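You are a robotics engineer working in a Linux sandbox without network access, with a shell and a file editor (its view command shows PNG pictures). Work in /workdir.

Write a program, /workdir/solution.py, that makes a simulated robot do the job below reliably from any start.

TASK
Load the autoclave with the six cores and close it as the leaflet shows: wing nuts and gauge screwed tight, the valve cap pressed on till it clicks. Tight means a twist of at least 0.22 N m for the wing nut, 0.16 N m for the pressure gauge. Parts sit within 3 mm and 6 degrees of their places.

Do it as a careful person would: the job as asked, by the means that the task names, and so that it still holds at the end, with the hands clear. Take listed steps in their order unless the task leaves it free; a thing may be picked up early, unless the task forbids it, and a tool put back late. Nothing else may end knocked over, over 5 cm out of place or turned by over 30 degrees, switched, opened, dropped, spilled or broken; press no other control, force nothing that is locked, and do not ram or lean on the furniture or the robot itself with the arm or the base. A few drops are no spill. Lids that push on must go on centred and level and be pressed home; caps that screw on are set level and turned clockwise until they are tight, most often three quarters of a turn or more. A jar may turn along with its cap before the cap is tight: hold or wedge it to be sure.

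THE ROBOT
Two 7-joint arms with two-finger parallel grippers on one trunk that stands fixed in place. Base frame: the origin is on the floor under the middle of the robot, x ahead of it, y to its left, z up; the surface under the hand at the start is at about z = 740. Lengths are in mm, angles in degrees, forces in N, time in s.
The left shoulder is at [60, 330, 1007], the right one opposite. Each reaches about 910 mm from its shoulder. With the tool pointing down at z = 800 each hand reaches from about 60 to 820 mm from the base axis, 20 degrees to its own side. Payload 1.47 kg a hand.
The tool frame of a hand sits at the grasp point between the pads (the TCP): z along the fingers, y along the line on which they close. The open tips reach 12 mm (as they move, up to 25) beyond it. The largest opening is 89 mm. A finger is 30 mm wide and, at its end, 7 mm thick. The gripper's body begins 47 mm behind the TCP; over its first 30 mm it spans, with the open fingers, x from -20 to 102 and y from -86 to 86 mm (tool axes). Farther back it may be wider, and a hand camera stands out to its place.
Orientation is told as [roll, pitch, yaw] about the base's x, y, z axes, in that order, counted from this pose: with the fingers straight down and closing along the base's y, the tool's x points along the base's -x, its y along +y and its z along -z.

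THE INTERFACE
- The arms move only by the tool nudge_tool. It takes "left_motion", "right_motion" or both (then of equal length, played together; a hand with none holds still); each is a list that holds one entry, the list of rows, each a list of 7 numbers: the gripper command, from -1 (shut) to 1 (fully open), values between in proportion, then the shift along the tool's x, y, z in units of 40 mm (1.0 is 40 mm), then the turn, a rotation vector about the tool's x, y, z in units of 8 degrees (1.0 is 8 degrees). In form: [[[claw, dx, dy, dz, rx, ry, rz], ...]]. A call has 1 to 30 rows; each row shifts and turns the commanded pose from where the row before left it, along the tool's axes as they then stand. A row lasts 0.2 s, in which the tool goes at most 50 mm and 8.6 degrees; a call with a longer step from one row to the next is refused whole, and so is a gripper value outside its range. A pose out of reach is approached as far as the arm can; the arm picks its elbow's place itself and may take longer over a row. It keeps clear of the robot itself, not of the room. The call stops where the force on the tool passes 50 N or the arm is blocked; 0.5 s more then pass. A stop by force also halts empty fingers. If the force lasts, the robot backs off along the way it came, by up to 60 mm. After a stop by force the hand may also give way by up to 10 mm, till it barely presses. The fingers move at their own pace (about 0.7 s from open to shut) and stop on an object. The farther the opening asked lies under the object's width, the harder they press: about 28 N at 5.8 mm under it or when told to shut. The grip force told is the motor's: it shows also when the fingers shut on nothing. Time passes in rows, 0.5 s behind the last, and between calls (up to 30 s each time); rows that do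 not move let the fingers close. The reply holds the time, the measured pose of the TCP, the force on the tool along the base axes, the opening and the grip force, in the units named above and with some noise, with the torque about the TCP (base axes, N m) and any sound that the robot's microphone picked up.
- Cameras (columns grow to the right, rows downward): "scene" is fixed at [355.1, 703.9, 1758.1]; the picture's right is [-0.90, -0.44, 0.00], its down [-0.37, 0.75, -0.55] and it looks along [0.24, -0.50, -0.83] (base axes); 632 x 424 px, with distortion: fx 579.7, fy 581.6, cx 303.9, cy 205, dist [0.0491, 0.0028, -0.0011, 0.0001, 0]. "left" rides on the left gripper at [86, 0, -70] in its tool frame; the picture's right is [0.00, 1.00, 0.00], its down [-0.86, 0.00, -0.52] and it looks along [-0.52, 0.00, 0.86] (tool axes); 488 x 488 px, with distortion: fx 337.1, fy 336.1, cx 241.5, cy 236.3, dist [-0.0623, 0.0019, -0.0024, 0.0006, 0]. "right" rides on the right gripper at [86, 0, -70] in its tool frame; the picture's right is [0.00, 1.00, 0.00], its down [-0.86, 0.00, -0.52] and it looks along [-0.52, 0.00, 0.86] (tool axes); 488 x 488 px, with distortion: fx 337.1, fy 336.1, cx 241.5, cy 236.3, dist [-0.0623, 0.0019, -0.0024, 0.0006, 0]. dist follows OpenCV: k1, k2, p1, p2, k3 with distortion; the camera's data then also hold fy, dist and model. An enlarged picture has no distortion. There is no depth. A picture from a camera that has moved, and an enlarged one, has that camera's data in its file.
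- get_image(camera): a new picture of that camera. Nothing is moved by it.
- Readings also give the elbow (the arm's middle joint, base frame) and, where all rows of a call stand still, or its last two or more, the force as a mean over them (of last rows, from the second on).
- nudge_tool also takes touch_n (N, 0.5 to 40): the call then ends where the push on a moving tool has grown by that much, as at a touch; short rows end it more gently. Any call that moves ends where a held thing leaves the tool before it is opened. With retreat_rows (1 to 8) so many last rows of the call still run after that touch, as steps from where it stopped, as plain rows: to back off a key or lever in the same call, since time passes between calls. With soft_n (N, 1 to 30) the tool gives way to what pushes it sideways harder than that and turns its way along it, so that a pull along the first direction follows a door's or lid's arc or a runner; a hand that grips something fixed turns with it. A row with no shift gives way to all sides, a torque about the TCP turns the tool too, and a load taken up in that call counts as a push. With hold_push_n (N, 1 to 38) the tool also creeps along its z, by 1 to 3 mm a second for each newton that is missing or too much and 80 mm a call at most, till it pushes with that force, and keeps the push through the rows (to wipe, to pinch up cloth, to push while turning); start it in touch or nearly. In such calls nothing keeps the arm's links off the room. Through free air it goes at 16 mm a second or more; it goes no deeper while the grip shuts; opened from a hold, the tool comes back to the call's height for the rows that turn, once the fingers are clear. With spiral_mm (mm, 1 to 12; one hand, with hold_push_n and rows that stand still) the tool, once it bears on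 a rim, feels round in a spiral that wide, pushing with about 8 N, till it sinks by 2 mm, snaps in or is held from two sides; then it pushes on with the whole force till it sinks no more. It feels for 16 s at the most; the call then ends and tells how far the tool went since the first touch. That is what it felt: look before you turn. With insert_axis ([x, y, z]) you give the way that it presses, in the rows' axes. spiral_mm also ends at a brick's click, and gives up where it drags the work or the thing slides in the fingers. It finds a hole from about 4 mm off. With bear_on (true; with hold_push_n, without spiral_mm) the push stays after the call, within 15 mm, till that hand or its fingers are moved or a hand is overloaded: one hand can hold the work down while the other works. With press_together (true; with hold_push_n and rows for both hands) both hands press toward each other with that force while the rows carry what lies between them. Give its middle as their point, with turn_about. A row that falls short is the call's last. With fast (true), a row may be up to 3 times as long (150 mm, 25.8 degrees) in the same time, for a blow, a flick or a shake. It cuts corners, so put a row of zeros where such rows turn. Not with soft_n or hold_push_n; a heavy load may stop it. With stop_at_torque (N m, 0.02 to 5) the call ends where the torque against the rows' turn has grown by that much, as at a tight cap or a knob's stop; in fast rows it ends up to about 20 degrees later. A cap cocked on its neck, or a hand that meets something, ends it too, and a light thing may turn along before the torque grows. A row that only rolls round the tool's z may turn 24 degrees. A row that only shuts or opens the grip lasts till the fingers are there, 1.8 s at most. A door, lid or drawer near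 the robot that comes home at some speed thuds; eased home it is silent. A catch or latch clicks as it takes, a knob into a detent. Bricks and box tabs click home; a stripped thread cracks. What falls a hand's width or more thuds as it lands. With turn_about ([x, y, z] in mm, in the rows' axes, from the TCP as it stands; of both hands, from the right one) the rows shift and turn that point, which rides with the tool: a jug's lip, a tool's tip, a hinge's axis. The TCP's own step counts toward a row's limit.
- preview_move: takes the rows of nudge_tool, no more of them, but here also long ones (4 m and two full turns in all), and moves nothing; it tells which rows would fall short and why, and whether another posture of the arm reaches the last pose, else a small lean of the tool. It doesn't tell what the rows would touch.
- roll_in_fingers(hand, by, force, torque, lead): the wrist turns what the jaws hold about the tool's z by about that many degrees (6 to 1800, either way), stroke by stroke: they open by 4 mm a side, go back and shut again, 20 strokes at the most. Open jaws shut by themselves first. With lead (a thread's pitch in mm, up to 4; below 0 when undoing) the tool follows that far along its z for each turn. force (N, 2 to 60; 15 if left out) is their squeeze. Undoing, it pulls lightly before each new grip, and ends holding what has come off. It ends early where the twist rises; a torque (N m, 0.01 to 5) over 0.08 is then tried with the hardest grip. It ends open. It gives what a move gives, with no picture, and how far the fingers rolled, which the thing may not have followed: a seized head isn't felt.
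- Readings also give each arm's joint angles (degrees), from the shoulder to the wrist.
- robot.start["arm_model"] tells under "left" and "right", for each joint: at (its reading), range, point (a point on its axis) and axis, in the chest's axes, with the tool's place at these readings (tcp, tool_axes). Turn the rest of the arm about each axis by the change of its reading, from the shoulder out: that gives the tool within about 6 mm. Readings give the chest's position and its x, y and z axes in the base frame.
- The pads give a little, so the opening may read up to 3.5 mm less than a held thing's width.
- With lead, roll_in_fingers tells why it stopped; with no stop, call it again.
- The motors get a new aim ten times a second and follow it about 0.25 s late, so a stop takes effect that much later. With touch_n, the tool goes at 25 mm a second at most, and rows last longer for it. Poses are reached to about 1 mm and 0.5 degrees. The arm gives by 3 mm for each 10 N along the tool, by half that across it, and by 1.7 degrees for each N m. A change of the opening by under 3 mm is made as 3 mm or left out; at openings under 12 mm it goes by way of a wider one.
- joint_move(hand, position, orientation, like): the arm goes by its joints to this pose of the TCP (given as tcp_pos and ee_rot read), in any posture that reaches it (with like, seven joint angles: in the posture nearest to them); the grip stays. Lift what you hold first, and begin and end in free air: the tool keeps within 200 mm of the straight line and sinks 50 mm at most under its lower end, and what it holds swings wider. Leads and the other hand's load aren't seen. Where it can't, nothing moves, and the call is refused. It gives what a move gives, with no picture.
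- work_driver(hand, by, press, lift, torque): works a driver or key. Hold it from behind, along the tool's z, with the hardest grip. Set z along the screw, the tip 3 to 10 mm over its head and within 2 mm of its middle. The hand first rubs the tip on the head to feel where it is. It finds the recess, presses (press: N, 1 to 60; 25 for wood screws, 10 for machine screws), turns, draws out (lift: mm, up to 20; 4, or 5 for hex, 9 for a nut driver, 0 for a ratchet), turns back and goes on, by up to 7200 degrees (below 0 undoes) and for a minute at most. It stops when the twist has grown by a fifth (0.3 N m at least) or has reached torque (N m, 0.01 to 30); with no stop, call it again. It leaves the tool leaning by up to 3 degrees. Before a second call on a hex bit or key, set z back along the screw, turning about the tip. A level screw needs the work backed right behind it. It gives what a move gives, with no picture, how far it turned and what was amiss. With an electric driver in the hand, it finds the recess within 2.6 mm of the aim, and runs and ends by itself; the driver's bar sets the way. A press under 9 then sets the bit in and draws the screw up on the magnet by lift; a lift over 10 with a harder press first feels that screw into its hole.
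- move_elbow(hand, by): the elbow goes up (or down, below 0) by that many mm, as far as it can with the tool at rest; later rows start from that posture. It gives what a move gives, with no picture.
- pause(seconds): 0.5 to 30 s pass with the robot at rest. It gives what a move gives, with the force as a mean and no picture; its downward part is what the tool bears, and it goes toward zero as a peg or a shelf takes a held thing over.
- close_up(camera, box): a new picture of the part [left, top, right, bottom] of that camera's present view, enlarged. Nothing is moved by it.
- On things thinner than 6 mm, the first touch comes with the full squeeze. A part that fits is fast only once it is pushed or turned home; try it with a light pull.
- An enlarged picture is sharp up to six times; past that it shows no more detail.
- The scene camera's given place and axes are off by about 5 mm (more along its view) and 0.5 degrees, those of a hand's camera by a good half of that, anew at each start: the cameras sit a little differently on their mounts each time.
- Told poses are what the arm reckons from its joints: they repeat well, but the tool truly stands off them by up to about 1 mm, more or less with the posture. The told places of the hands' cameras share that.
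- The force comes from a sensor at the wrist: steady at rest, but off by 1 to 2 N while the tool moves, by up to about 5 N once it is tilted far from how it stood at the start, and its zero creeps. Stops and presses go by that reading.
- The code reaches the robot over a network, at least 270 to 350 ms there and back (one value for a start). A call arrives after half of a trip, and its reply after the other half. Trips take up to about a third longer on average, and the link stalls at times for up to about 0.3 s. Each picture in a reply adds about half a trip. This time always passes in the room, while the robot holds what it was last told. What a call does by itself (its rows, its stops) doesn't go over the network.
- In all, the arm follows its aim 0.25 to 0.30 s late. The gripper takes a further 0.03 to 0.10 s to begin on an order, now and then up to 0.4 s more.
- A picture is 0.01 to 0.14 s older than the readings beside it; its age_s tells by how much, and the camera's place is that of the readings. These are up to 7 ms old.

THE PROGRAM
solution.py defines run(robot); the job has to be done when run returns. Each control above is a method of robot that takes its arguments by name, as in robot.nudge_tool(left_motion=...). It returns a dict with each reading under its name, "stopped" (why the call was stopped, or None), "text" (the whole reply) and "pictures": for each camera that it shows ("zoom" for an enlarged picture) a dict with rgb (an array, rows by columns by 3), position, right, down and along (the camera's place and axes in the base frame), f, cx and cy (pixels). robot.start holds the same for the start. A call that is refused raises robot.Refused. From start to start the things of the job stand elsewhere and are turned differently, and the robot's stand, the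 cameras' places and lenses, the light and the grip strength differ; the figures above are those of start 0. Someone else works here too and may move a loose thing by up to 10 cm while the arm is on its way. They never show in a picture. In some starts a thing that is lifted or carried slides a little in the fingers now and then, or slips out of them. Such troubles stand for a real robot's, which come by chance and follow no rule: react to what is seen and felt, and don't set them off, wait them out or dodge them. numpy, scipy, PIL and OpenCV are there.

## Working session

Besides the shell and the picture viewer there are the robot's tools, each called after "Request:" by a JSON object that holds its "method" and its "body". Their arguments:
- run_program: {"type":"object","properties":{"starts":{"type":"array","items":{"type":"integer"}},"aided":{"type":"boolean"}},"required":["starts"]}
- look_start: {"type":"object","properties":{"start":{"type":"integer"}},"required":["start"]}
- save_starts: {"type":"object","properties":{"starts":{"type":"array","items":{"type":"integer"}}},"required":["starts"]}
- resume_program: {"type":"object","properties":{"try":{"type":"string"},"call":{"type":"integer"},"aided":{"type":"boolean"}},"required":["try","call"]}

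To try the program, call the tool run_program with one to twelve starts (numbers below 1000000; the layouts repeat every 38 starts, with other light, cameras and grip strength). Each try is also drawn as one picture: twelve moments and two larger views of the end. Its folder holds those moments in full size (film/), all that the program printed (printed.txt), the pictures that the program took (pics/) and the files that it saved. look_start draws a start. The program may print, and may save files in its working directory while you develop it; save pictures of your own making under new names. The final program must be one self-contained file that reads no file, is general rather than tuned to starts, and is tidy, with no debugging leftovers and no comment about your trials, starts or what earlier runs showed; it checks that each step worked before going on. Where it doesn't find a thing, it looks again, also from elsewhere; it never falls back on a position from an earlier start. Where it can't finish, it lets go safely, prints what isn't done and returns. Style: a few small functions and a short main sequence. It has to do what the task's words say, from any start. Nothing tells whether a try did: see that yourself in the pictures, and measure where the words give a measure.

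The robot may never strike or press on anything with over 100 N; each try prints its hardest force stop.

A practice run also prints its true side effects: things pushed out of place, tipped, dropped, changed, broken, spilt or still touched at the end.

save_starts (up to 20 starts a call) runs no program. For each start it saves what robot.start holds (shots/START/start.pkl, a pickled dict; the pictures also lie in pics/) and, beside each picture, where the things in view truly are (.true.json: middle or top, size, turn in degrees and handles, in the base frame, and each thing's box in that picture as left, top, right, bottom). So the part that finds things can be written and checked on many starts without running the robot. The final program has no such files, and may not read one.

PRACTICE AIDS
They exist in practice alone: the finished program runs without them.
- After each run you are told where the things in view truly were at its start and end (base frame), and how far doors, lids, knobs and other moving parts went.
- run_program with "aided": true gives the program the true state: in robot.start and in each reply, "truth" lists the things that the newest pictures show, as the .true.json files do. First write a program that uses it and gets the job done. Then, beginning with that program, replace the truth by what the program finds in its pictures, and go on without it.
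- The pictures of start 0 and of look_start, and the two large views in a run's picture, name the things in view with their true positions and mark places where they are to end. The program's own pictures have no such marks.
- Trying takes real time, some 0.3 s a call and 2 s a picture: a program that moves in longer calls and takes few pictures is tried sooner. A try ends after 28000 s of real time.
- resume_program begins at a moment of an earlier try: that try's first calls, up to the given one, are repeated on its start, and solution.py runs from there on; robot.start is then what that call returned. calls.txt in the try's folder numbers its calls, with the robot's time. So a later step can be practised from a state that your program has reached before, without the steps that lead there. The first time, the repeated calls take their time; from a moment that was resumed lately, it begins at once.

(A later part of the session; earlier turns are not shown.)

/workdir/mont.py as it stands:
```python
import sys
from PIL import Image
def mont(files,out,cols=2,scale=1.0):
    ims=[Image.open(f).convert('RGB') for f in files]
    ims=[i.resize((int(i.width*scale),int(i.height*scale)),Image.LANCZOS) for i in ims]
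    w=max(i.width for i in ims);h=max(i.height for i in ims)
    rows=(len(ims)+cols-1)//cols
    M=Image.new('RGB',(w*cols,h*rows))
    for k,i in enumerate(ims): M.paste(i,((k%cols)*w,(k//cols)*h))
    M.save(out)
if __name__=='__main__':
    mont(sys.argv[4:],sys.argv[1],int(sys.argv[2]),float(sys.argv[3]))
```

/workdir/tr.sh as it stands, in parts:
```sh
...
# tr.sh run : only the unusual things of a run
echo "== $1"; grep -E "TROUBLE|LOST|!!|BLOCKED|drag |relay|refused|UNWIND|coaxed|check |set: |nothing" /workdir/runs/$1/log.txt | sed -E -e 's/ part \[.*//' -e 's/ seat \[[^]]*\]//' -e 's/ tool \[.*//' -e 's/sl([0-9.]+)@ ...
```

```bash
cd /workdir; for s in 15 16; do echo == $s; grep -E "PUT|TROUBLE|BLOCKED|!!|shove|plan| fit |set:|nothing" runs/048_start$s/log.txt | sed -E -e 's/ in part.*//; s/ part \[.*//; s/err \[[^]]*\]//; s/ T \[.*clock: [0-9.]+//; s/tool \[/[/' | awk '$1>70' | cut -c1-150; done
```

```text
== 15
  87   fit [429.6 -178.1 749.1 sl89.9@88 hx178.4] 0.8
  87 plan wing nut right cost 1.27 of 259 direct [430.1 -160.5 771.5 sl145.1@-92 hx88.4]
 106   set: rise -2.1 gap 1.6
 110 PUT wing nut [ 869.42 -472.83  748.  ]
 117   fit [883.1 -471.5 748.3 sl89.4@-165 hx-74.8] 0.86
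 117 shove wing nut 24.09 right [868.5 -469.5 769.5 sl135.0@-50 hx-50.0] [-75.   0.   0.] 14.0 53.13
 123   shoved right [792.7 -468.1 770.4 sl134.8@-50 hx-49.6]  w 18.5 F [ 1.3 -0.6  2. ]
 133   fit [812.9 -474.0 748.4 sl84.1@-160 hx-71.5] 0.77
 133 shove wing nut 9.86 right [805.2 -479.1 768.9 sl166.0@-30 hx-30.0] [-64.95 -37.5    0.  ] 14.0 53.13
 140   shoved right [743.0 -515.9 773.9 sl165.4@-29 hx-29.4]  w 18.0 F [2.5 1.3 5.4]
 151   fit [748.6 -507.8 753.7 sl119.0@-131 hx-41.4] 0.64
 159   fit [799.6 384.7 739.9 sl0.4@171 hx-0.4] 0.83
 159 plan seal left cost 1.02 of 12 relay [690.0 385.0 740.0 sl0.0@0 hx0.0] [752.7 412.2 766.1 sl180.0@0 hx-120.4]
 176   set: rise -0.2 gap 0.6
 186   fit [690.7 383.7 740.3 sl0.3@126 hx-0.3] 0.88
 186 plan seal left cost 1.0 of 12 relay [675.0 370.0 740.0 sl0.0@0 hx0.0] [717.6 336.5 766.3 sl180.0@0 hx29.7]
 204   set: rise -0.7 gap 0.5
 214   fit [675.4 369.7 740.1 sl0.2@174 hx-1.7] 0.81
 214 plan seal left cost 0.99 of 12 relay [675.0 370.0 740.0 sl0.0@0 hx0.0] [701.2 321.9 766.1 sl180.0@0 hx28.3]
 233   set: rise 0.1 gap 0.7
 243   fit [674.8 369.8 740.3 sl0.2@144 hx-0.5] 0.83
 243 plan seal left cost 1.0 of 12 relay [675.0 370.0 740.0 sl0.0@0 hx0.0] [701.5 322.6 766.2 sl180.0@0 hx29.5]
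 260   set: rise 0.1 gap 0.7
 264 PUT seal None
 267 inspect seal [507.  79. 740.] nothing
 270 inspect seal [704.28 218.96 740.  ] nothing
 273 inspect seal [517.19 216.49 740.  ] nothing
 278 inspect seal [425.44  -1.14 740.  ] nothing
 284 inspect seal [ 773.79 -165.2   740.  ] nothing
 289 inspect seal [537.66 309.7  740.  ] nothing
 328   fit [675.8 369.5 740.3 sl0.2@130 hx-1.5] 0.86
 328 plan seal left cost 1.6 of 12 direct [701.6 321.8 766.2 sl180.0@0 hx28.5]
 346   set: rise 2.3 gap 3.0
 353 inspect seal [648.71  58.29 843.76] nothing
 356 inspect seal [561.97  48.07 740.  ] nothing
 359 inspect seal [737.  53. 740.] nothing
 364 inspect seal [682.54 -30.14 740.  ] nothing
 369 inspect seal [635.91 154.16 740.  ] nothing
 374 inspect seal [592. -30. 740.] nothing
 379 inspect seal [729.78 138.47 740.  ] nothing
 415 inspect seal [563.55  29.44 740.  ] nothing
 420 inspect seal [609.62 -30.   740.  ] nothing
 425 inspect seal [745.33  79.2  740.  ] nothing
 428 inspect seal [623.9  154.66 740.  ] nothing
 431 inspect seal [561.   129.98 740.  ] nothing
 436 inspect seal [760.03 -16.4  740.  ] nothing
 441 inspect seal [501.54  78.11 740.  ] nothing
 444 inspect seal [705.69 217.08 740.  ] nothing
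 480 inspect seal [731.26  89.82 740.  ] nothing
 485 inspect seal [635.61 -40.62 740.  ] nothing
 490 inspect seal [501.64  78.22 740.  ] nothing
 495 inspect seal [786.24  -9.44 740.  ] nothing
 500 inspect seal [706.94 217.5  740.  ] nothing
 503 inspect seal [838.5  18.  740. ] nothing
 506 inspect seal [517.31 211.83 740.  ] nothing
 511 inspect seal [433.9   -3.19 740.  ] nothing
 515 inspect seal [ 768.1  -171.17  740.  ] nothing
 520 inspect seal [540.37 309.18 740.  ] nothing
 555 inspect seal [656.72 -38.88 740.  ] nothing
 560 inspect seal [748.37  66.24 740.  ] nothing
 565 inspect seal [724.78 -30.   740.  ] nothing
 570 inspect seal [501.51  77.53 740.  ] nothing
 575 inspect seal [804.37  -4.07 740.  ] nothing
 580 inspect seal [706.44 216.64 740.  ] nothing
 583 inspect seal [517.59 211.48 740.  ] nothing
 588 inspect seal [ 772. -104.  740.] nothing
 591 inspect seal [430.55  -5.6  740.  ] nothing
 594 inspect seal [882.  -5. 740.] nothing
 597 inspect seal [ 768.11 -170.93  740.  ] nothing
 602 inspect seal [539.71 310.39 740.  ] nothing
 602 TROUBLE no loose seal is to be seen
 613   fit [673.3 -451.4 751.2 sl90.7@100 hx-169.8] 0.69
 613 plan gauge right cost 1.25 of 178 direct [666.0 -404.1 768.4 sl144.4@-115 hx63.9]
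 631   set: rise -2.4 gap 0.8
 635 PUT gauge [ 865.71 -390.81  751.  ]
 642   fit [899.9 -400.9 751.1 sl90.0@165 hx-105.5] 0.76
 642 shove gauge 14.21 right [866.6 -391.1 770.2 sl150.0@20 hx20.0] [-37.5  -64.95   0.  ] 14.0 85.76
 648   shoved right [829.5 -457.3 770.9 sl150.1@21 hx19.6]  w 49.5 F [-0.1  0.6  3.3]
 658   fit [872.6 -456.4 750.8 sl89.8@175 hx-94.8] 0.84
 658 shove gauge 13.61 right [835.6 -454.4 770.0 sl155.0@30 hx-150.0] [-75.   0.   0.] 14.0 85.76
 664   shoved right [760.4 -454.2 771.1 sl154.9@29 hx-150.0]  w 49.5 F [ 0.6 -0.5  3.3]
 674   fit [809.2 -455.6 750.8 sl90.1@-178 hx-88.5] 0.77
== 16
  86   fit [822.7 -243.7 748.6 sl90.3@91 hx-179.3] 0.83
  86 shove wing nut 12.66 right [828.1 -229.5 769.5 sl161.0@30 hx30.0] [-75.   0.   0.] 14.0 53.13
  92   shoved right [753.1 -231.9 769.1 sl161.0@31 hx30.3]  w 16.9 F [1.6 0.2 3.2]
 102   fit [750.1 -242.5 747.7 sl91.7@89 hx179.9] 0.74
 102 plan wing nut right cost 1.63 of 20 relay [750.0 -230.0 740.0 sl0.0@0 hx0.0] [747.4 -217.6 766.6 sl170.1@-11 hx89.3]
 120   set: rise -3.0 gap -0.3
 131   fit [748.3 -232.2 740.7 sl0.5@166 hx147.4] 0.85
 131 plan wing nut right cost 2.76 of 68 direct [737.4 -249.2 767.3 sl125.0@57 hx57.4]
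 149   set: rise 0.1 gap 1.4
 153 PUT wing nut [ 872.26 -462.26  748.  ]
 160   fit [879.1 -471.0 747.2 sl89.0@136 hx-134.6] 0.77
 160 shove wing nut 23.49 right [867.1 -464.0 770.2 sl150.0@10 hx10.0] [-75.   0.   0.] 13.39 53.13
 167   shoved right [791.3 -464.0 770.0 sl150.0@10 hx10.1]  w 17.6 F [ 1.9 -0.1  2.7]
 178   fit [812.4 -463.9 753.3 sl119.8@126 hx-144.0] 0.87
 178 shove wing nut 8.73 right [809.3 -457.7 768.9 sl166.0@-30 hx-30.0] [-75.   0.   0.] 14.0 53.13
 184   shoved right [736.3 -457.9 771.8 sl166.0@-30 hx-30.2]  w 4.3 F [1.6 0.1 4.1]
 194   fit [724.2 -448.3 751.6 sl2.0@-174 hx136.8] 0.44
 203   fit [793.8 -340.2 748.3 sl90.1@149 hx-121.2] 0.84
 211   fit [761.5 433.2 740.3 sl0.2@167 hx-1.1] 0.82
 211 plan seal left cost 1.0 of 12 relay [735.0 445.0 740.0 sl0.0@0 hx0.0] [715.0 461.3 766.3 sl180.0@0 hx-121.1]
 228   set: rise -0.9 gap 0.8
 238   fit [735.9 446.1 740.4 sl0.1@159 hx-0.4] 0.82
 238 plan seal left cost 1.0 of 12 relay [750.0 415.0 740.0 sl0.0@0 hx0.0] [689.0 473.6 766.4 sl180.0@0 hx-120.4]
 257   set: rise 0.4 gap 0.7
 267   fit [751.2 416.4 740.3 sl0.1@160 hx-2.1] 0.8
 267 plan seal left cost 1.0 of 12 relay [750.0 415.0 740.0 sl0.0@0 hx0.0] [705.2 445.3 766.2 sl180.0@0 hx-122.1]
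 284   set: rise -0.2 gap 0.6
 294   fit [750.5 416.5 740.6 sl0.2@140 hx-0.5] 0.79
 294 plan seal left cost 1.0 of 12 relay [735.0 430.0 740.0 sl0.0@0 hx0.0] [703.8 444.1 766.6 sl180.0@0 hx-120.5]
 311   set: rise -0.4 gap 1.1
 315 PUT seal None
 320 inspect seal [698.  -82.5 740. ] nothing
 325 inspect seal [789.25 174.96 740.  ] nothing
 328 inspect seal [485.78 171.97 740.  ] nothing
 333 inspect seal [ 765.26 -103.67  740.  ] nothing
 338 inspect seal [448.74  71.83 740.  ] nothing
 341 inspect seal [575.07 272.85 740.  ] nothing
 380   fit [735.0 431.2 740.5 sl0.2@164 hx-0.4] 0.8
 380 plan seal left cost 1.6 of 12 direct [761.8 384.0 766.5 sl180.0@0 hx29.6]
 403   set: rise 3.4 gap 3.8
 418 inspect seal [649.25  59.94 844.29] nothing
 423 inspect seal [688.96 -30.44 740.  ] nothing
 428 inspect seal [614.47 153.27 740.  ] nothing
 432 inspect seal [752.46  76.93 740.  ] nothing
 437 inspect seal [782.25  -5.77 740.  ] nothing
 442 inspect seal [792.27 125.06 740.  ] nothing
 445 inspect seal [486.51 169.12 740.  ] nothing
 481 inspect seal [561.    60.18 740.  ] nothing
 486 inspect seal [670.26 -27.88 740.  ] nothing
 491 inspect seal [639.32 155.04 740.  ] nothing
 496 inspect seal [561.   -0.9 740. ] nothing
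 501 inspect seal [561.   129.89 740.  ] nothing
 504 inspect seal [770.43  53.87 740.  ] nothing
 509 inspect seal [788.  -2. 740.] nothing
 514 inspect seal [793.59 124.38 740.  ] nothing
 550 inspect seal [561.    64.53 740.  ] nothing
 555 inspect seal [648.73 -34.77 740.  ] nothing
 560 inspect seal [608.73 150.16 740.  ] nothing
 564 inspect seal [749.49  79.31 740.  ] nothing
 567 inspect seal [561.    1.5 740. ] nothing
 572 inspect seal [746.34  -8.64 740.  ] nothing
 577 inspect seal [793.54 124.12 740.  ] nothing
 582 inspect seal [807.96  -2.   740.  ] nothing
 587 inspect seal [450.79  71.36 740.  ] nothing
 590 inspect seal [482.88 169.77 740.  ] nothing
 626 inspect seal [598.58 136.53 740.  ] nothing
 629 inspect seal [561.    15.46 740.  ] nothing
 634 inspect seal [615.5  -35.36 740.  ] nothing
 637 inspect seal [713.87 -21.74 740.  ] nothing
 642 inspect seal [753.    74.82 740.  ] nothing
 647 inspect seal [768.5  -2.  740. ] nothing
 650 inspect seal [701.89 -85.66 740.  ] nothing
 655 inspect seal [792.72 123.94 740.  ] nothing
 660 inspect seal [829.  -2. 740.] nothing
 665 inspect seal [484.6  168.78 740.  ] nothing
 668 inspect seal [451.19  71.64 740.  ] nothing
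 673 inspect seal [ 769.58 -103.42  740.  ] nothing
 673 TROUBLE no loose seal is to be seen
 682   fit [575.9 -404.6 750.8 sl89.9@-36 hx54.4] 0.76
 682 plan gauge right cost 1.32 of 123 direct [614.5 -433.0 768.2 sl145.1@126 hx-53.6]
 701   set: rise -1.2 gap 0.7
 705 PUT gauge [ 874.9 -425.1  751. ]
 712   fit [899.0 -399.1 750.7 sl89.8@-132 hx-42.2] 0.79
 712 shove gauge 14.56 right [871.0 -426.2 770.2 sl150.0@10 hx10.0] [-37.5  -64.95   0.  ] 14.0 85.76
 718   shoved right [834.2 -490.5 770.2 sl149.9@10 hx10.0]  w 49.7 F [1.8 1.6 3.7]
 728   fit [870.2 -455.9 750.6 sl89.9@-141 hx-50.7] 0.78
 728 shove gauge 13.66 right [840.9 -479.1 770.0 sl155.0@20 hx-160.0] [-64.95 -37.5    0.  ] 14.0 85.76
 734   shoved right [776.1 -515.5 769.7 sl155.1@20 hx-160.0]  w 49.7 F [2.1 0.8 4.3]
 744   fit [810.9 -485.9 750.8 sl90.0@-140 hx-50.5] 0.81
```

```bash
cd /workdir; python3 mont.py v/a.png 3 0.6 runs/048_start16/0194_look* runs/048_start16/0178_look* runs/048_start15/0151_look*; grep -E "^ +(18[89]|19[0-4]|14[5-9]|15[01]|17[3-8]) " runs/048_start16/log.txt | cut -c1-220 | grep -E "inspect|level|fit"
```

```text
 174 inspect wing nut [ 811.24 -463.31  747.41] score 0.77 [811.7 -465.8 748.0 sl90.0@120 hx-150.0]
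 178     level [815.0 -462.2 748.2 sl90.1@135 hx-134.7] 0.37 loose [0.44, 0.34, 0.36, 0.44, 0.87, 0.31, 0.31, 0.28, 0.36, 0.36, 0.4, 0.32, 0.3, 0.24, 0.3, 0.4, 0.36, 0.32]
 178   fit [812.4 -463.9 753.3 sl119.8@126 hx-144.0] 0.87
 191 inspect wing nut [ 746.78 -456.22  747.89] score 0.66 [722.8 -447.2 740.0 sl0.0@0 hx150.0]
 194     level [722.5 -444.2 744.7 sl0.1@-33 hx139.6] 0.31 loose [0.38, 0.35, 0.27, 0.3, 0.28, 0.44, 0.31, 0.34, 0.34, 0.29, 0.27, 0.4, 0.29, 0.36, 0.33, 0.32, 0.31, 0.24]
 194   fit [724.2 -448.3 751.6 sl2.0@-174 hx136.8] 0.44
```

View /workdir/v/a.png

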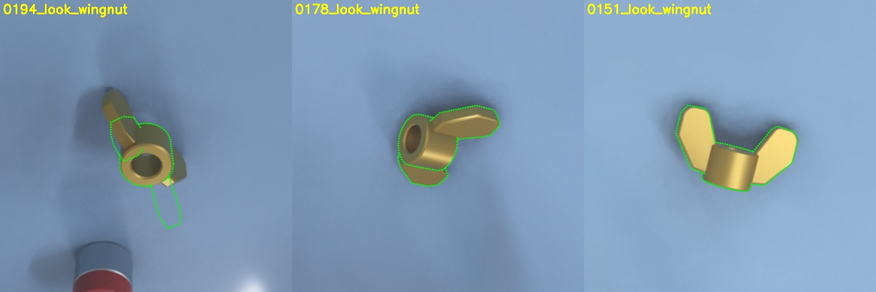

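```bash
cd /workdir; ls; wc -l src/*.py; cat src/e_parts.py
```

```text
__pycache__
ck.sh
core.py
d1.py
d2.py
d3.py
dv.py
dvo.py
e1.py
e2.py
e3.py
e4.py
e5.py
e6.py
e7.py
ed.py
final.sh
lg.sh
m1.py
m10.py
m11.py
m12.py
m2.py
m3.py
m4.py
m5.py
m6.py
m7.py
m8.py
m9.py
mk.sh
mont.py
off.py
pics
runs
rz.py
sh.sh
shots
solution.py
src
src_bak5
src_run033
src_run038
src_run041
src_run047
st.py
start0
sv.py
t1.py
t10.py
t11.py
t12.py
t13.py
t14.py
t15.py
t16.py
t17.py
t18.py
t19.py
t2.py
t20.py
t21.py
t22.py
t3.py
t4.py
t5.py
t6.py
t7.py
t8.py
t9.py
tr.sh
truth.py
v
vis.py
    76 src/a_head.py
   141 src/b_arm.py
    88 src/c_view.py
   148 src/d_fit.py
   127 src/e_parts.py
   154 src/f_room.py
   160 src/g_find.py
   343 src/h_handle.py
   221 src/i_steps.py
    21 src/x1.py
    19 src/x2.py
    19 src/x3.py
    21 src/x4.py
    23 src/x5.py
    10 src/x6.py
    32 src/x7.py
    59 src/x_base.py
    39 src/x_dev.py
    45 src/x_exp.py
    13 src/y1.py
    14 src/y10.py
    46 src/y11.py
    18 src/y12.py
    14 src/y13.py
     7 src/y14.py
    30 src/y15.py
    11 src/y2.py
    20 src/y3.py
    40 src/y4.py
    51 src/y5.py
    51 src/y6.py
     9 src/y7.py
    13 src/y8.py
     5 src/y9.py
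  2088 total


# ---------------------------------------------------------------- the parts; each stands on z = 0 as it is to be fitted

STUDS = [polar(66, 45 + 90 * k) for k in range(4)]
RINGS = [polar(28.1, 120 * k) for k in range(3)]
VALVE = polar(36, 0)
WING = [(6.5, 2.2), (12, 2.8), (18.9, 12), (18.9, 18.8), (17.3, 21.5), (12, 21.9), (10.4, 20.3), (6.5, 12)]
ROUND = range(0, 360, 15)


def fingers(width):
    half, tip = width / 2, tip_reach(width)
    solids = [block((-15, 15), (half, half + 7), (tip - 41, tip)),
              block((-8.5, 8.5), (half, half + 13.5), (tip - 41, tip - 9.5)),
              np.vstack([block((-14, 14), (half, half + 24), [tip - 41]), block((-14, 14), (0, half + 52), [tip - 70])])]
    return Shape(solids + [solid * [1, -1, 1] for solid in solids])


def ring_lines(z, places=RINGS):
    return [circle(radius, z + rise, at) for at in places for radius, rise in ((15, 3.2), (15.8, 3.9), (16.6, 3.9), (17.4, 3.2))]


def standing(period=1, step=15):
    return [spin(yaw) for yaw in range(0, period, step)]


def lying(height, period=360, step=15, tip=(90, 0, 0)):
    return [spin(yaw) @ pose([0, 0, height], turn(tip)) for yaw in range(0, period, step)]


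class Grip:
    """Ways to hold a part such that the jaws close on a line of it, as tool poses in the part's axes.

    The least share of the line has to be between the pads. A shallow grip is taken with the finger tips on the bench,
    and serves only to set the part down another way.
    """

    def __init__(self, line, width, yaws, tilts, shifts, depths, axes=np.eye(3), least=0.35, shallow=False):
        self.line, self.width, self.least, self.shallow = np.linspace(*np.array(line, float), 25), width, least, shallow
        self.tools = np.array([pose(self.line[12], axes @ pointing(yaw, tilt)) @ pose([shift, 0, depth - tip_reach(width)])
                               for yaw, tilt, shift, depth in product(yaws, tilts, shifts, depths)])

    def bite(self, tools):
        """The share of the line that lies well between the pads."""
        local = (self.line - tools[:, None, :3, 3]) @ tools[:, :3, :3]
        inside = (np.abs(local[..., 0]) < 13) & (local[..., 2] < tip_reach(self.width) - 1)
        return inside.mean(1)


class Kind:
    """A sort of part: its shape and colours, how it may lie about, and how it may be held.

    The hand may have to let it go as much as drop over its seat; a touch less than slack over the seat means that it is in.
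    """

    def __init__(self, name, shape, colours, level, rests, turns, grips, holes=(), drop=2.5, slack=3):
        self.name, self.shape, self.colours, self.level, self.rests = name, shape, colours, level, rests
        self.turns, self.round = np.array([spin(yaw) for yaw in turns]), turns is ROUND
        self.grips, self.holes, self.drop, self.slack = grips, holes, drop, slack


def axis(top, bottom, at=(0, 0)):
    return [(*at, top), (*at, bottom)]


POT = Shape([lathe((78, -12), (78, -0.5), (77.5, 0), count=96)]
            + [lathe((3.8, 0), (3.8, 32.2), (2.9, 33.4), at=at, count=16) for at in STUDS],
            [circle(77.75, -0.2, count=96), circle(48.2, 3, count=96)] + [circle(2.9, 33.4, at, 16) for at in STUDS])
WALL = Shape([np.vstack([polar(radius, [15 * k, 15 * k + 15], z) for radius in radii for z in (-100, top)])
              for k in range(24) for radii, top in (((48.4, 51), 3), ((51, 78), 0))] + POT.solids[1:])
FOOT = Shape([block((-85, 85), (-85, 85), (-100, -84)), block((-10, 16), (-110, 110), (-100, -91)),
              block((85, 500), (-59, -43), (-100, -82)), lathe((49, -100), (49, -80))])

RING = Shape([lathe((17.4, 0), (17.4, 3.2))], ring_lines(0, [(0, 0)]))

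FLANGE = Kind("pot", Shape(POT.solids[:1]), [GREY], 100, [pose([0, 0, 100])], [0], [])
LEANS = (-20, -10, 0, 10, 20, 30)
ASKEW = tuple(side * tilt for side in (-1, 1) for tilt in (32, 45, 55, 70, 90, 110, 125, 140))
CARRIER = Kind("carrier", Shape([lathe((46.6, 0), (46.6, 4), count=72), lathe((7, 4), (7, 33.6), (6.5, 34.1), count=24),
                                 lathe((4, 34), (4, 76.6), (2.5, 78.1), count=16)], ring_lines(4) + [circle(2.5, 78.1, count=16)]),
               [GREY] * 3, 4, standing(120), (0, 120, 240), [Grip(axis(76, 50), 8, range(0, 120, 15), LEANS, [0], [10])],
               slack=9)
SHELF = Kind("shelf", Shape([lathe((46.6, 0), (46.6, 3), count=72), lathe((7.5, 3), (7.5, 27.2), (7, 28), count=24)],
                            ring_lines(3) + [circle(4.7, 28, count=24)]),
             [BRASS] * 2, 3, standing(120), (0, 120, 240), [Grip(axis(28, 12), 15, range(0, 120, 15), LEANS, [0], [6])],
             slack=9)
CORE = Kind("core", Shape([lathe((13, 0), (14.1, 1.1), (14.1, 22.9), (13, 24))], [circle(13.05, 24), circle(14.1, 22.9)]),
            [GREY], 14, standing() + lying(14, 180, 30), ROUND,
            [Grip(axis(23.5, 11), 28, [0], (-16, -10, 0, 10, 16, 25), (-11, -6, 0, 6, 11), (0.5, 8)),
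             Grip(axis(23.5, 16.5), 28, [0], (-10, -5, 0, 5, 10), (-11.5, -6, 6, 11.5), [0.5]),
             Grip(axis(23, 1), 28, [0], ASKEW, [0], [6])], drop=15.5, slack=1.8)
CORE.turns = np.vstack([CORE.turns, pose(24 * UP, turn([180, 0, 0])) @ CORE.turns])
SEAL = Kind("seal", Shape([lathe((58, 0), (59, 1), (59, 7), (58, 8), count=96)], [circle(52.3, 8, count=96)]),
            [RED], 5, standing(), ROUND, [Grip(axis(8, 0, (0, 54.3)), 9, (0, 180), (-8, 0, 8), [0], [2.5]),
                                          Grip(axis(8, 0, (0, 54.3)), 9, (0, 180), (25, 40, 55), [11], [4], shallow=True)],
            holes=[circle(52, 5)], drop=6, slack=6)
LID = Kind("lid", Shape([lathe((60.4, 0), (60.4, 6), count=96), lathe((11, 6), (11, 32), count=24),
                         lathe((5, 32), (5, 39), (3.8, 41), count=16), lathe((7, 6), (7, 11), at=VALVE, count=16),
                         lathe((3, 11), (3, 26), at=VALVE, count=12)]
                        + [lathe((11.5, 0), (11.5, 6), at=at, count=24) for at in STUDS],
                        [circle(4.8, 6, at, 24) for at in STUDS]),
           [GREY] * 3 + [BRASS] * 2 + [GREY] * 4, 6, standing(360, 10), [0], [Grip(axis(32, 12), 22, ROUND, LEANS, [0], [7])], slack=8)
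WASHER = Kind("washer", Shape([lathe((9.9, 0), (10.6, 0.7), (10.6, 4.3), (9.9, 5))],
                              [circle(4.45, 4.3, count=24), circle(5.15, 5, count=24), circle(9.9, 5), circle(10.6, 4.3)]),
              [GREY], 18, [pose([0, 0, 15]), np.eye(4)], ROUND, [Grip(axis(5, -4), 21, [0], (-10, 0, 10, 20), (-6, 0, 6), [5])],
              holes=[circle(4.3, 5)], drop=12, slack=12)
NUT = Kind("wing nut", Shape([lathe((7.4, 0), (8, 0.6), (8, 11.4), (7.4, 12), count=32)]
                             + [np.array([(side * x, y, z) for x, z in WING for y in (-2, 2)]) for side in (-1, 1)]),
           [BRASS] * 3, 9, lying(8) + standing(180), (0, 180),
           [Grip(axis(18.8, 12), 37.8, [90], (-15, 0, 15) + ASKEW, (-11, -7, 0, 7, 11), (4, 9)),
            Grip([(-12, 0, 11), (12, 0, 11)], 22, (0, 180), range(-30, 31, 10), [0], [6], turn([90, 0, 0]), least=0.9)]
           + [Grip(axis(18.8, 12), 37.5, (90, 270), (-6, 0, 6), (-9, -4, 4, 9), [6],
                   turn([0, 0, roll]) @ turn([90, 0, 0]), least=0.8, shallow=True) for roll in (-8.5, 8.5)],
           holes=[circle(4, 12)], drop=1.5, slack=3.5)
GAUGE = Kind("gauge", Shape([lathe((10, 0), (10.5, 0.5), (10.5, 12.5), (5, 15), count=32), lathe((4.5, 15), (4.5, 22), count=16),
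                             apply(pose([0, 0, 46], turn([90, 0, 0])), lathe((23.5, -11), (25, -9.5), (25, 9.5), (23.5, 11)))]),
             [BRASS, BRASS, GREY], 16, lying(11) + lying(10, tip=(0, 71, 0)) + standing(180), (0, 180),
             [Grip([(0, -9.5, 46), (0, 9.5, 46)], 50, [90], (-20, 0, 20) + ASKEW, (-6, 0, 6), [10], turn([0, roll, 0]))
              for roll in (0, -18, 18, -36, 36)]
             + [Grip(axis(52, 40), 22, [0], (-71, -50, -35, 35, 50, 71), [0], [12], least=0.9)], drop=0.5, slack=2.3)
CAP = Kind("valve cap", Shape([lathe((11, 0), (11, 14)), lathe((11, 14), (11, 24), (9, 26))], [circle(9, 26)]),
           [GREY, RED], 20, standing() + lying(11, 360, 30) + lying(26, 360, 120, (180, 0, 0)), ROUND,
           [Grip(axis(24, 8), 22, [0], (-30, -20, -10, 0, 10, 20, 30, 45), (-7, 0, 7), (0, 5)), Grip(axis(24, 2), 22, [0], ASKEW, [0], [6])],
           slack=4)
ANY_TURN = np.array(standing(360, 7))
KINDS = [CARRIER, SHELF, CORE, SEAL, LID, WASHER, NUT, GAUGE, CAP]  #D
```

```bash
cd /workdir; cat src/g_find.py; cat src/d_fit.py
```

```text
# ---------------------------------------------------------------- looking

def middle(kind, frame):
    return apply(frame, kind.shape.middle)


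def choose_view(bench, arm, point, distance, wrists, tilt, leans=(0, 12, -12, 25, -25, 38)):
    """The first viewpoint, by lean and wrist angle, that the arm reaches and from which nothing hides the point."""
    frames = np.array([viewpoint(arm, point, distance + extra, wrist, tilt, lean)
                       for extra in (0, 50) for lean in leans for wrist in wrists])
    merit = np.minimum(arm.solve(frames)[1], 3) - 0.01 * np.arange(len(frames))
    if bench.pot is not None:
        merit += np.minimum(0, gaps(bench.relief(14, SKY), frames, hand_points(89)) - 12) / 3
        eyes, around = (frames @ CAMERA)[:, :3, 3], circle(12, 4, count=12) + point
        for shape, frame in bench.things():
            merit -= [20 * shape.hides(apply(inverse(frame), eye), apply(inverse(frame), around), 0).mean() for eye in eyes]
    return frames[merit.argmax()]


def watch(bench, arm, point, distance, radius=None, wrists=(180, 130, 230, 85, 275), tilt=31, **options):
    """Takes the open hand to a viewpoint and returns the view; with the usual tilt it looks straight down."""
    arm.opening = 89
    glide(bench, arm, choose_view(bench, arm, point, distance, wrists, tilt, **options))
    arm.move(rest=1)
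    return snap(arm, point, radius, bench.things())


def look_from_afar(bench, arm, frame, point=None, radius=None):
    """The view from a pose high over the bench, in a list that is empty if the arm can't go there."""
    bench.use(arm)
    if not arm.travel(frame):
        return []
    arm.grip(89)
    return [snap(arm, point, radius, bench.things())]


def survey(bench, wander=0):
    """Looks down on the whole bench anew, from places that lie up to so far off the usual ones."""
    views = []
    for arm in bench.arms:
        for x, y in ((400, 430), (640, 450), (800, 200), (600, 130), (410, 130)):
            point = np.array([x, y * arm.side, TABLE]) + polar(wander, bench.dice.uniform(0, 360))
            views += look_from_afar(bench, arm, choose_view(bench, arm, point, 380, (180, 130, 230), 31))
    bench.forget()
    bench.views = views
    for view in views:
        bench.note(view)


def find_pot(bench):
    """Finds the pot, and fits each camera's mount by looking at it from all round."""
    for attempt in range(3):
        survey(bench, 50 * attempt)
        matches = sorted([(score, frame, view) for view in bench.views for score, frame in match(view, FLANGE, view.camera[:3, 3], 200)],
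                         key=lambda entry: -entry[0])
        fits = [fit([view], POT, frame, (10, 10, 0.1, 0.1, 0.1, 5), 15) for _, frame, view in matches[:10]]
        pot, share = max(fits, key=lambda entry: entry[1], default=(None, 0))
        log("pot", share, pot is not None and desc(pot))  #D
        if share > 0.5:
            break
    else:
        raise Lost("the pot is not to be seen")
    for arm in bench.arms[::-1]:
        views = []
        for distance, wrist, tilt in ((250, 70, 19), (230, 120, 0), (220, 180, 40), (300, 180, 12), (230, 240, 0), (250, 290, 19)):
            frame = choose_view(bench, arm, pot[:3, 3], distance, [wrist], tilt)
            views += look_from_afar(bench, arm, frame, pot[:3, 3], 120)
        pot, share = fit(views, POT, pot, (5, 5, 0.01, 0.05, 0.05, 5), 8, arm=arm)
        log("calibrated", arm.name, desc(pot), share, desc(arm.mount))  #D
    bench.pot = pot


def guesses(bench, kind, count):
    """Where the survey shows something like this kind of part, the likeliest first; then where it shows anything."""
    matches = [(score, middle(kind, frame)) for view in bench.views for score, frame in match(view, kind, view.camera[:3, 3], 290)]
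    matches.sort(key=lambda entry: 0.4 * under(bench.bulky, entry[1]) - entry[0])
    taken = heights(bench.things())
    loose = cv2.morphologyEx(np.uint8((bench.ground > BOARD) & ~bench.bulky & (taken == TABLE)), cv2.MORPH_OPEN, disc(2))
    patches = [CORNER + [row, column, 0] for column, row in cv2.connectedComponentsWithStats(loose)[3][1:]]
    patches.sort(key=lambda point: np.linalg.norm(point - bench.pot[:3, 3]))
    points, known = [], [point for owner, point in bench.spent if owner in (kind, None)]
    for limit, candidates in ((count, [point for _, point in matches]), (2 * count, patches)):
        for point in candidates:
            new = all(np.linalg.norm((point - other)[:2]) > 25 + kind.shape.radius / 2 for other in known + points)
            if new and len(points) < limit and bench.within(point) and under(taken, point) < TABLE + 40:
                points.append(point)
    return points


def best_fit(views, kind, frames, enough, least=0):
    """The best fit from these resting poses, unless a clearly better one has the part tipped or propped up."""
    def level(starts):
        return max((fit(views, kind.shape, start, (3, 3, 3, 0.3, 0.3, 12), 5) for start in starts), key=lambda entry: entry[1])

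    frame, share = level(frames)
    if not kind.round:
        frame, share = level([nudged(frame, [0, 0, 0, 0, 0, by], kind.shape.middle) for by in (0, -4, 4, -8, 8)])
    if share > enough:
        return frame, share
    changes = [np.zeros(6), *(15 * np.eye(6)[3:5]), *(-15 * np.eye(6)[3:5]), 8 * np.eye(6)[2]]
    fits = [fit(views, kind.shape, nudged(start, change, kind.shape.middle), (3, 3, 4, 12, 12, 12), 5)
            for start in frames[:2] + [frame] for change in changes]
    log("    level", desc(frame), share, "loose", [round(float(x[1]), 2) for x in fits])  #D
    return max([(frame, share)] + [entry for entry in fits if entry[1] > max(share + 0.08, least)], key=lambda entry: entry[1])


def inspect(bench, kind, point):
    """Looks closely for a part round the point; returns its pose, or None."""
    def merit(entry):
        spot = middle(kind, entry[1])
        off = np.linalg.norm((spot - point)[:2])
        return entry[0] + 0.2 * (off < 22) - off / 400 - 0.3 * under(bench.bulky, spot)

    for _ in range(2):
        arm = bench.nearest(point)
        above = watch(bench, arm, np.append(point[:2], TABLE), 240)
        if bench.doubt:
            bench.renew(above, point)
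        bench.note(above)
        matches = [entry for entry in match(above, kind, point, 130) if bench.within(middle(kind, entry[1]))]
        if not matches:
            log("inspect", kind.name, point, "nothing")  #D
            drawn(above, name="none_" + kind.name)  #D
            return None
        score, frame = max(matches, key=merit)
        log("inspect", kind.name, point, "score", round(score, 2), desc(frame))  #D
        point, before = middle(kind, frame), point
        if np.linalg.norm((point - before)[:2]) < 50:
            break
    frames = [frame for _, frame in matches if np.linalg.norm(middle(kind, frame) - point) < 20]
    views = [above, watch(bench, arm, point, 170 + kind.shape.radius, kind.shape.radius + 25, (120, 240, 180, 80, 280), -4)]
    bench.note(views[1])
    frame, share = best_fit(views, kind, frames[:8], 0.8)
    log("  fit", desc(frame), round(share, 2))  #D
    drawn(views[1], (kind.shape, frame), name="look_" + kind.name)  #D
    return frame if share > max(0.45, 1.15 - score) else None


def find(bench, kind, near=None):
    """The pose of a loose part of this kind. It is sought near the given point first."""
    for attempt in range(4):
        if attempt:
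            survey(bench, 40 * attempt)
        for point in [near] * (near is not None and attempt == 0) + guesses(bench, kind, 3 + attempt):
            frame = inspect(bench, kind, point)
            if frame is not None:
                return frame
            bench.spent.append((kind, point))
    raise Lost(f"no loose {kind.name} is to be seen")


def refit_pot(bench, arm, *blockers):
    """Sees where exactly the pot stands, as reckoned from the arm's present posture."""
    view = snap(arm, bench.pot[:3, 3], 100, list(blockers) + bench.things()[2:])
    pot, share = fit([view], POT, bench.pot, (1, 1, 0.3, 0.05, 0.05, 0.3), 2.5)
    log("  pot", desc(pot), round(share, 2))  #D
    if share > 0.35:
        bench.pot = pot

# ---------------------------------------------------------------- shapes, and fitting them to pictures

def circle(radius, z, at=(0, 0), count=48):
    return polar(radius, np.arange(count) * 360 / count, z) + [at[0], at[1], 0]


def lathe(*profile, at=(0, 0), count=48):
    return np.vstack([circle(radius, z, at, count) for radius, z in profile])


def block(xs, ys, zs):
    return np.array(list(product(xs, ys, zs)), float)


class Shape:
    """Convex solids, given by their corners, and closed lines that show on them."""

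    def __init__(self, solids, rims=()):
        self.solids, self.rims = list(solids), list(rims)
        self.faces = [np.unique(ConvexHull(solid).equations.round(4), axis=0) for solid in self.solids]
        self.corners = np.vstack(self.solids)
        self.middle = (self.corners.min(0) + self.corners.max(0)) / 2
        self.radius = np.linalg.norm(self.corners - self.middle, axis=1).max()

    def hides(self, eye, points, margin):
        hidden = np.zeros(len(points), bool)
        for faces in self.faces:
            near = faces[:, :3] @ eye + faces[:, 3] - margin
            far = points @ faces[:, :3].T + faces[:, 3] - margin
            cut = near / np.where(np.abs(near - far) < 1e-9, 1e-9, near - far)
            enters = np.where((near > 0) & (far <= 0), cut, 0).max(1)
            leaves = np.where((near <= 0) & (far > 0), cut, 1).min(1)
            hidden |= ~((near > 0) & (far > 0)).any(1) & (enters < leaves)
        return hidden

    def outline(self, view, frame):
        """Visible edge points in the shape's own axes, and the edges' normals in the picture."""
        loops = [solid[cv2.convexHull(view.project(apply(frame, solid)).astype(np.float32), returnPoints=False)[:, 0]]
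                 for solid in self.solids] + self.rims
        points, normals = [], []
        for loop in loops:
            loop = np.vstack([loop, loop[:1]])
            steps = np.diff(view.project(apply(frame, loop)), axis=0)
            lengths = np.linalg.norm(steps, axis=1) + 1e-9
            run = np.append(0, np.cumsum(lengths))
            marks = np.arange(2, run[-1], max(4, run[-1] / 250))
            index = np.searchsorted(run, marks) - 1
            points.append(loop[index] + np.diff(loop, axis=0)[index] * ((marks - run[index]) / lengths[index])[:, None])
            normals.append(steps[index, ::-1] * [1, -1] / lengths[index, None])
        points, normals = np.vstack(points), np.vstack(normals)
        placed = apply(frame, points)
        pixels = view.project(placed)
        shown = ((pixels > 3) & (pixels < np.array(view.rgb.shape[1::-1]) - 4)).all(1)
        for shape, where, margin in [(self, frame, -0.15)] + [(*blocker, 0.8) for blocker in view.blockers]:
            back = inverse(where)
            shown &= ~shape.hides(apply(back, view.camera[:3, 3]), apply(back, placed), margin)
        return points[shown], normals[shown]


def nearest_edges(image, pixels, normals, reach):
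    """Offset along each normal of the best edge within reach, and whether there is one."""
    offsets = np.arange(-np.ceil(reach) - 1, np.ceil(reach) + 1.1, 0.5)
    grid = (pixels[:, None] + offsets[:, None] * normals[:, None]).astype(np.float32)
    profile = cv2.remap(image, grid[..., 0], grid[..., 1], cv2.INTER_LINEAR, borderMode=cv2.BORDER_REPLICATE)
    slope = np.linalg.norm(np.atleast_3d(profile[:, 2:] - profile[:, :-2]), axis=2)
    before, here, after = slope[:, :-2], slope[:, 1:-1], slope[:, 2:]
    peaks = here * (here > before) * (here >= after) * (here > 2.5) * np.exp(-(offsets[2:-2] / reach) ** 2)
    best = np.arange(len(pixels)), peaks.argmax(1)
    bend = np.minimum(before[best] - 2 * here[best] + after[best], -1e-6)
    return offsets[2:-2][best[1]] + 0.25 * (before[best] - after[best]) / bend, peaks[best] > 0


def nudged(frame, change, centre=np.zeros(3), axes=np.eye(3)):
    """The frame shifted, and turned about one of its points, along the given axes."""
    point = apply(frame, centre)
    return pose(point + axes @ change[:3], turn(axes @ change[3:6])) @ pose(-point) @ frame


def fit(views, shape, frame, spread, reach=3.0, axes=np.eye(3), arm=None):
    """Moves the shape onto the edges in the views; with an arm, that hand's camera mount is fitted too.

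    Spread is how far the pose may be off (x, y, z and turns about them), reach how far edges are sought, in mm.
    Returns the pose and the share of the outline that lies on edges.
    """
    spread = np.array(list(spread) + [3, 3, 3, 0.3, 0.3, 0.3] * (arm is not None), float)
    change, share = np.zeros(len(spread)), 0.0

    def place(values):
        if arm:
            arm.mount = pose(values[6:9], turn(values[9:]))
        return nudged(frame, values, shape.middle, axes)

    for scope in np.geomspace(reach, 0.3, 9):
        where, found, total = place(change), [], 0
        for view in views:
            points, normals = shape.outline(view, where)
            total += len(points)
            if len(points):
                scale = view.scale(apply(where, shape.middle))
                pixels = view.project(apply(where, points))
                offset, seen = nearest_edges(view.rgb, pixels, normals, max(2, scope * scale))
                goal = (pixels * normals).sum(1) + offset
                found.append((view, points[seen], normals[seen], goal[seen], max(0.7, 0.12 * scale, scope * scale / 3)))
        if total < 20:
            return frame, 0.0

        def misses(values):
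            where = place(values)
            return np.concatenate([((view.project(apply(where, points)) * normals).sum(1) - goal) / width
                                   for view, points, normals, goal, width in found])

        miss = misses(change)
        slopes = np.column_stack([(misses(change + step) - miss) / 0.01 for step in 0.01 * np.eye(len(change))])
        for _ in range(3):
            weighted = slopes.T * (0.25 / (1 + miss ** 2))
            step = np.linalg.solve(weighted @ slopes + np.diag(spread ** -2), -weighted @ miss - change / spread ** 2)
            change, miss = change + step, miss + slopes @ step
        share = np.sum(np.abs(miss) < 1.5) / total
    return place(change), share


def match(view, kind, point, reach):
    """Resting poses of a kind within reach of the point, each with how well it suits the colours, the best first."""
    cell, size = 1 + (reach > 150 or kind.shape.radius > 50), kind.shape.radius
    half, eye = int((1.2 * size + 12) / cell), view.camera[:3, 3]
    span, middle = half + reach // cell, np.append(point[:2], TABLE + kind.level)
    seen = {colour: view.plan(colour, middle - [span * cell, span * cell, 0], (2 * span + 1,) * 2, cell)
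            for colour in set(kind.colours)}
    found = []
    for rest in kind.rests[::3 if reach > 150 and len(kind.rests) > 12 else 1]:
        frame = pose(np.append(point[:2] - apply(rest, kind.shape.middle)[:2], TABLE)) @ rest
        layers = sorted(zip([apply(frame, solid) for solid in kind.shape.solids], kind.colours), key=lambda layer: layer[0][:, 2].max())
        stencil = np.full((2 * half + 1,) * 2, BARE, np.uint8)
        for corners, colour in layers + [(apply(frame, hole), BARE) for hole in kind.holes]:
            fill(stencil, (eye + (corners - eye) * (middle[2] - eye[2]) / (corners[:, 2:] - eye[2]) - middle) / cell + half, colour)
        score = weights = 0
        for colour, image in seen.items():
            inside = (stencil == colour).astype(np.float32)
            if inside.sum() * cell ** 2 > 40:
                band = cv2.dilate(inside, disc(6 / cell)) - inside
                weight = inside.sum() ** 0.5
                score = score + weight * cv2.matchTemplate(image, inside / inside.sum() - band / band.sum(), cv2.TM_CCORR)
                weights += weight
        score /= weights
        for peak in np.argwhere((score > 0.3) & (score == cv2.dilate(score, disc(14 / cell)))):
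            found.append((score[tuple(peak)], pose([*(peak * cell - reach // cell * cell), 0]) @ frame))
    return sorted(found, key=lambda entry: -entry[0])
```

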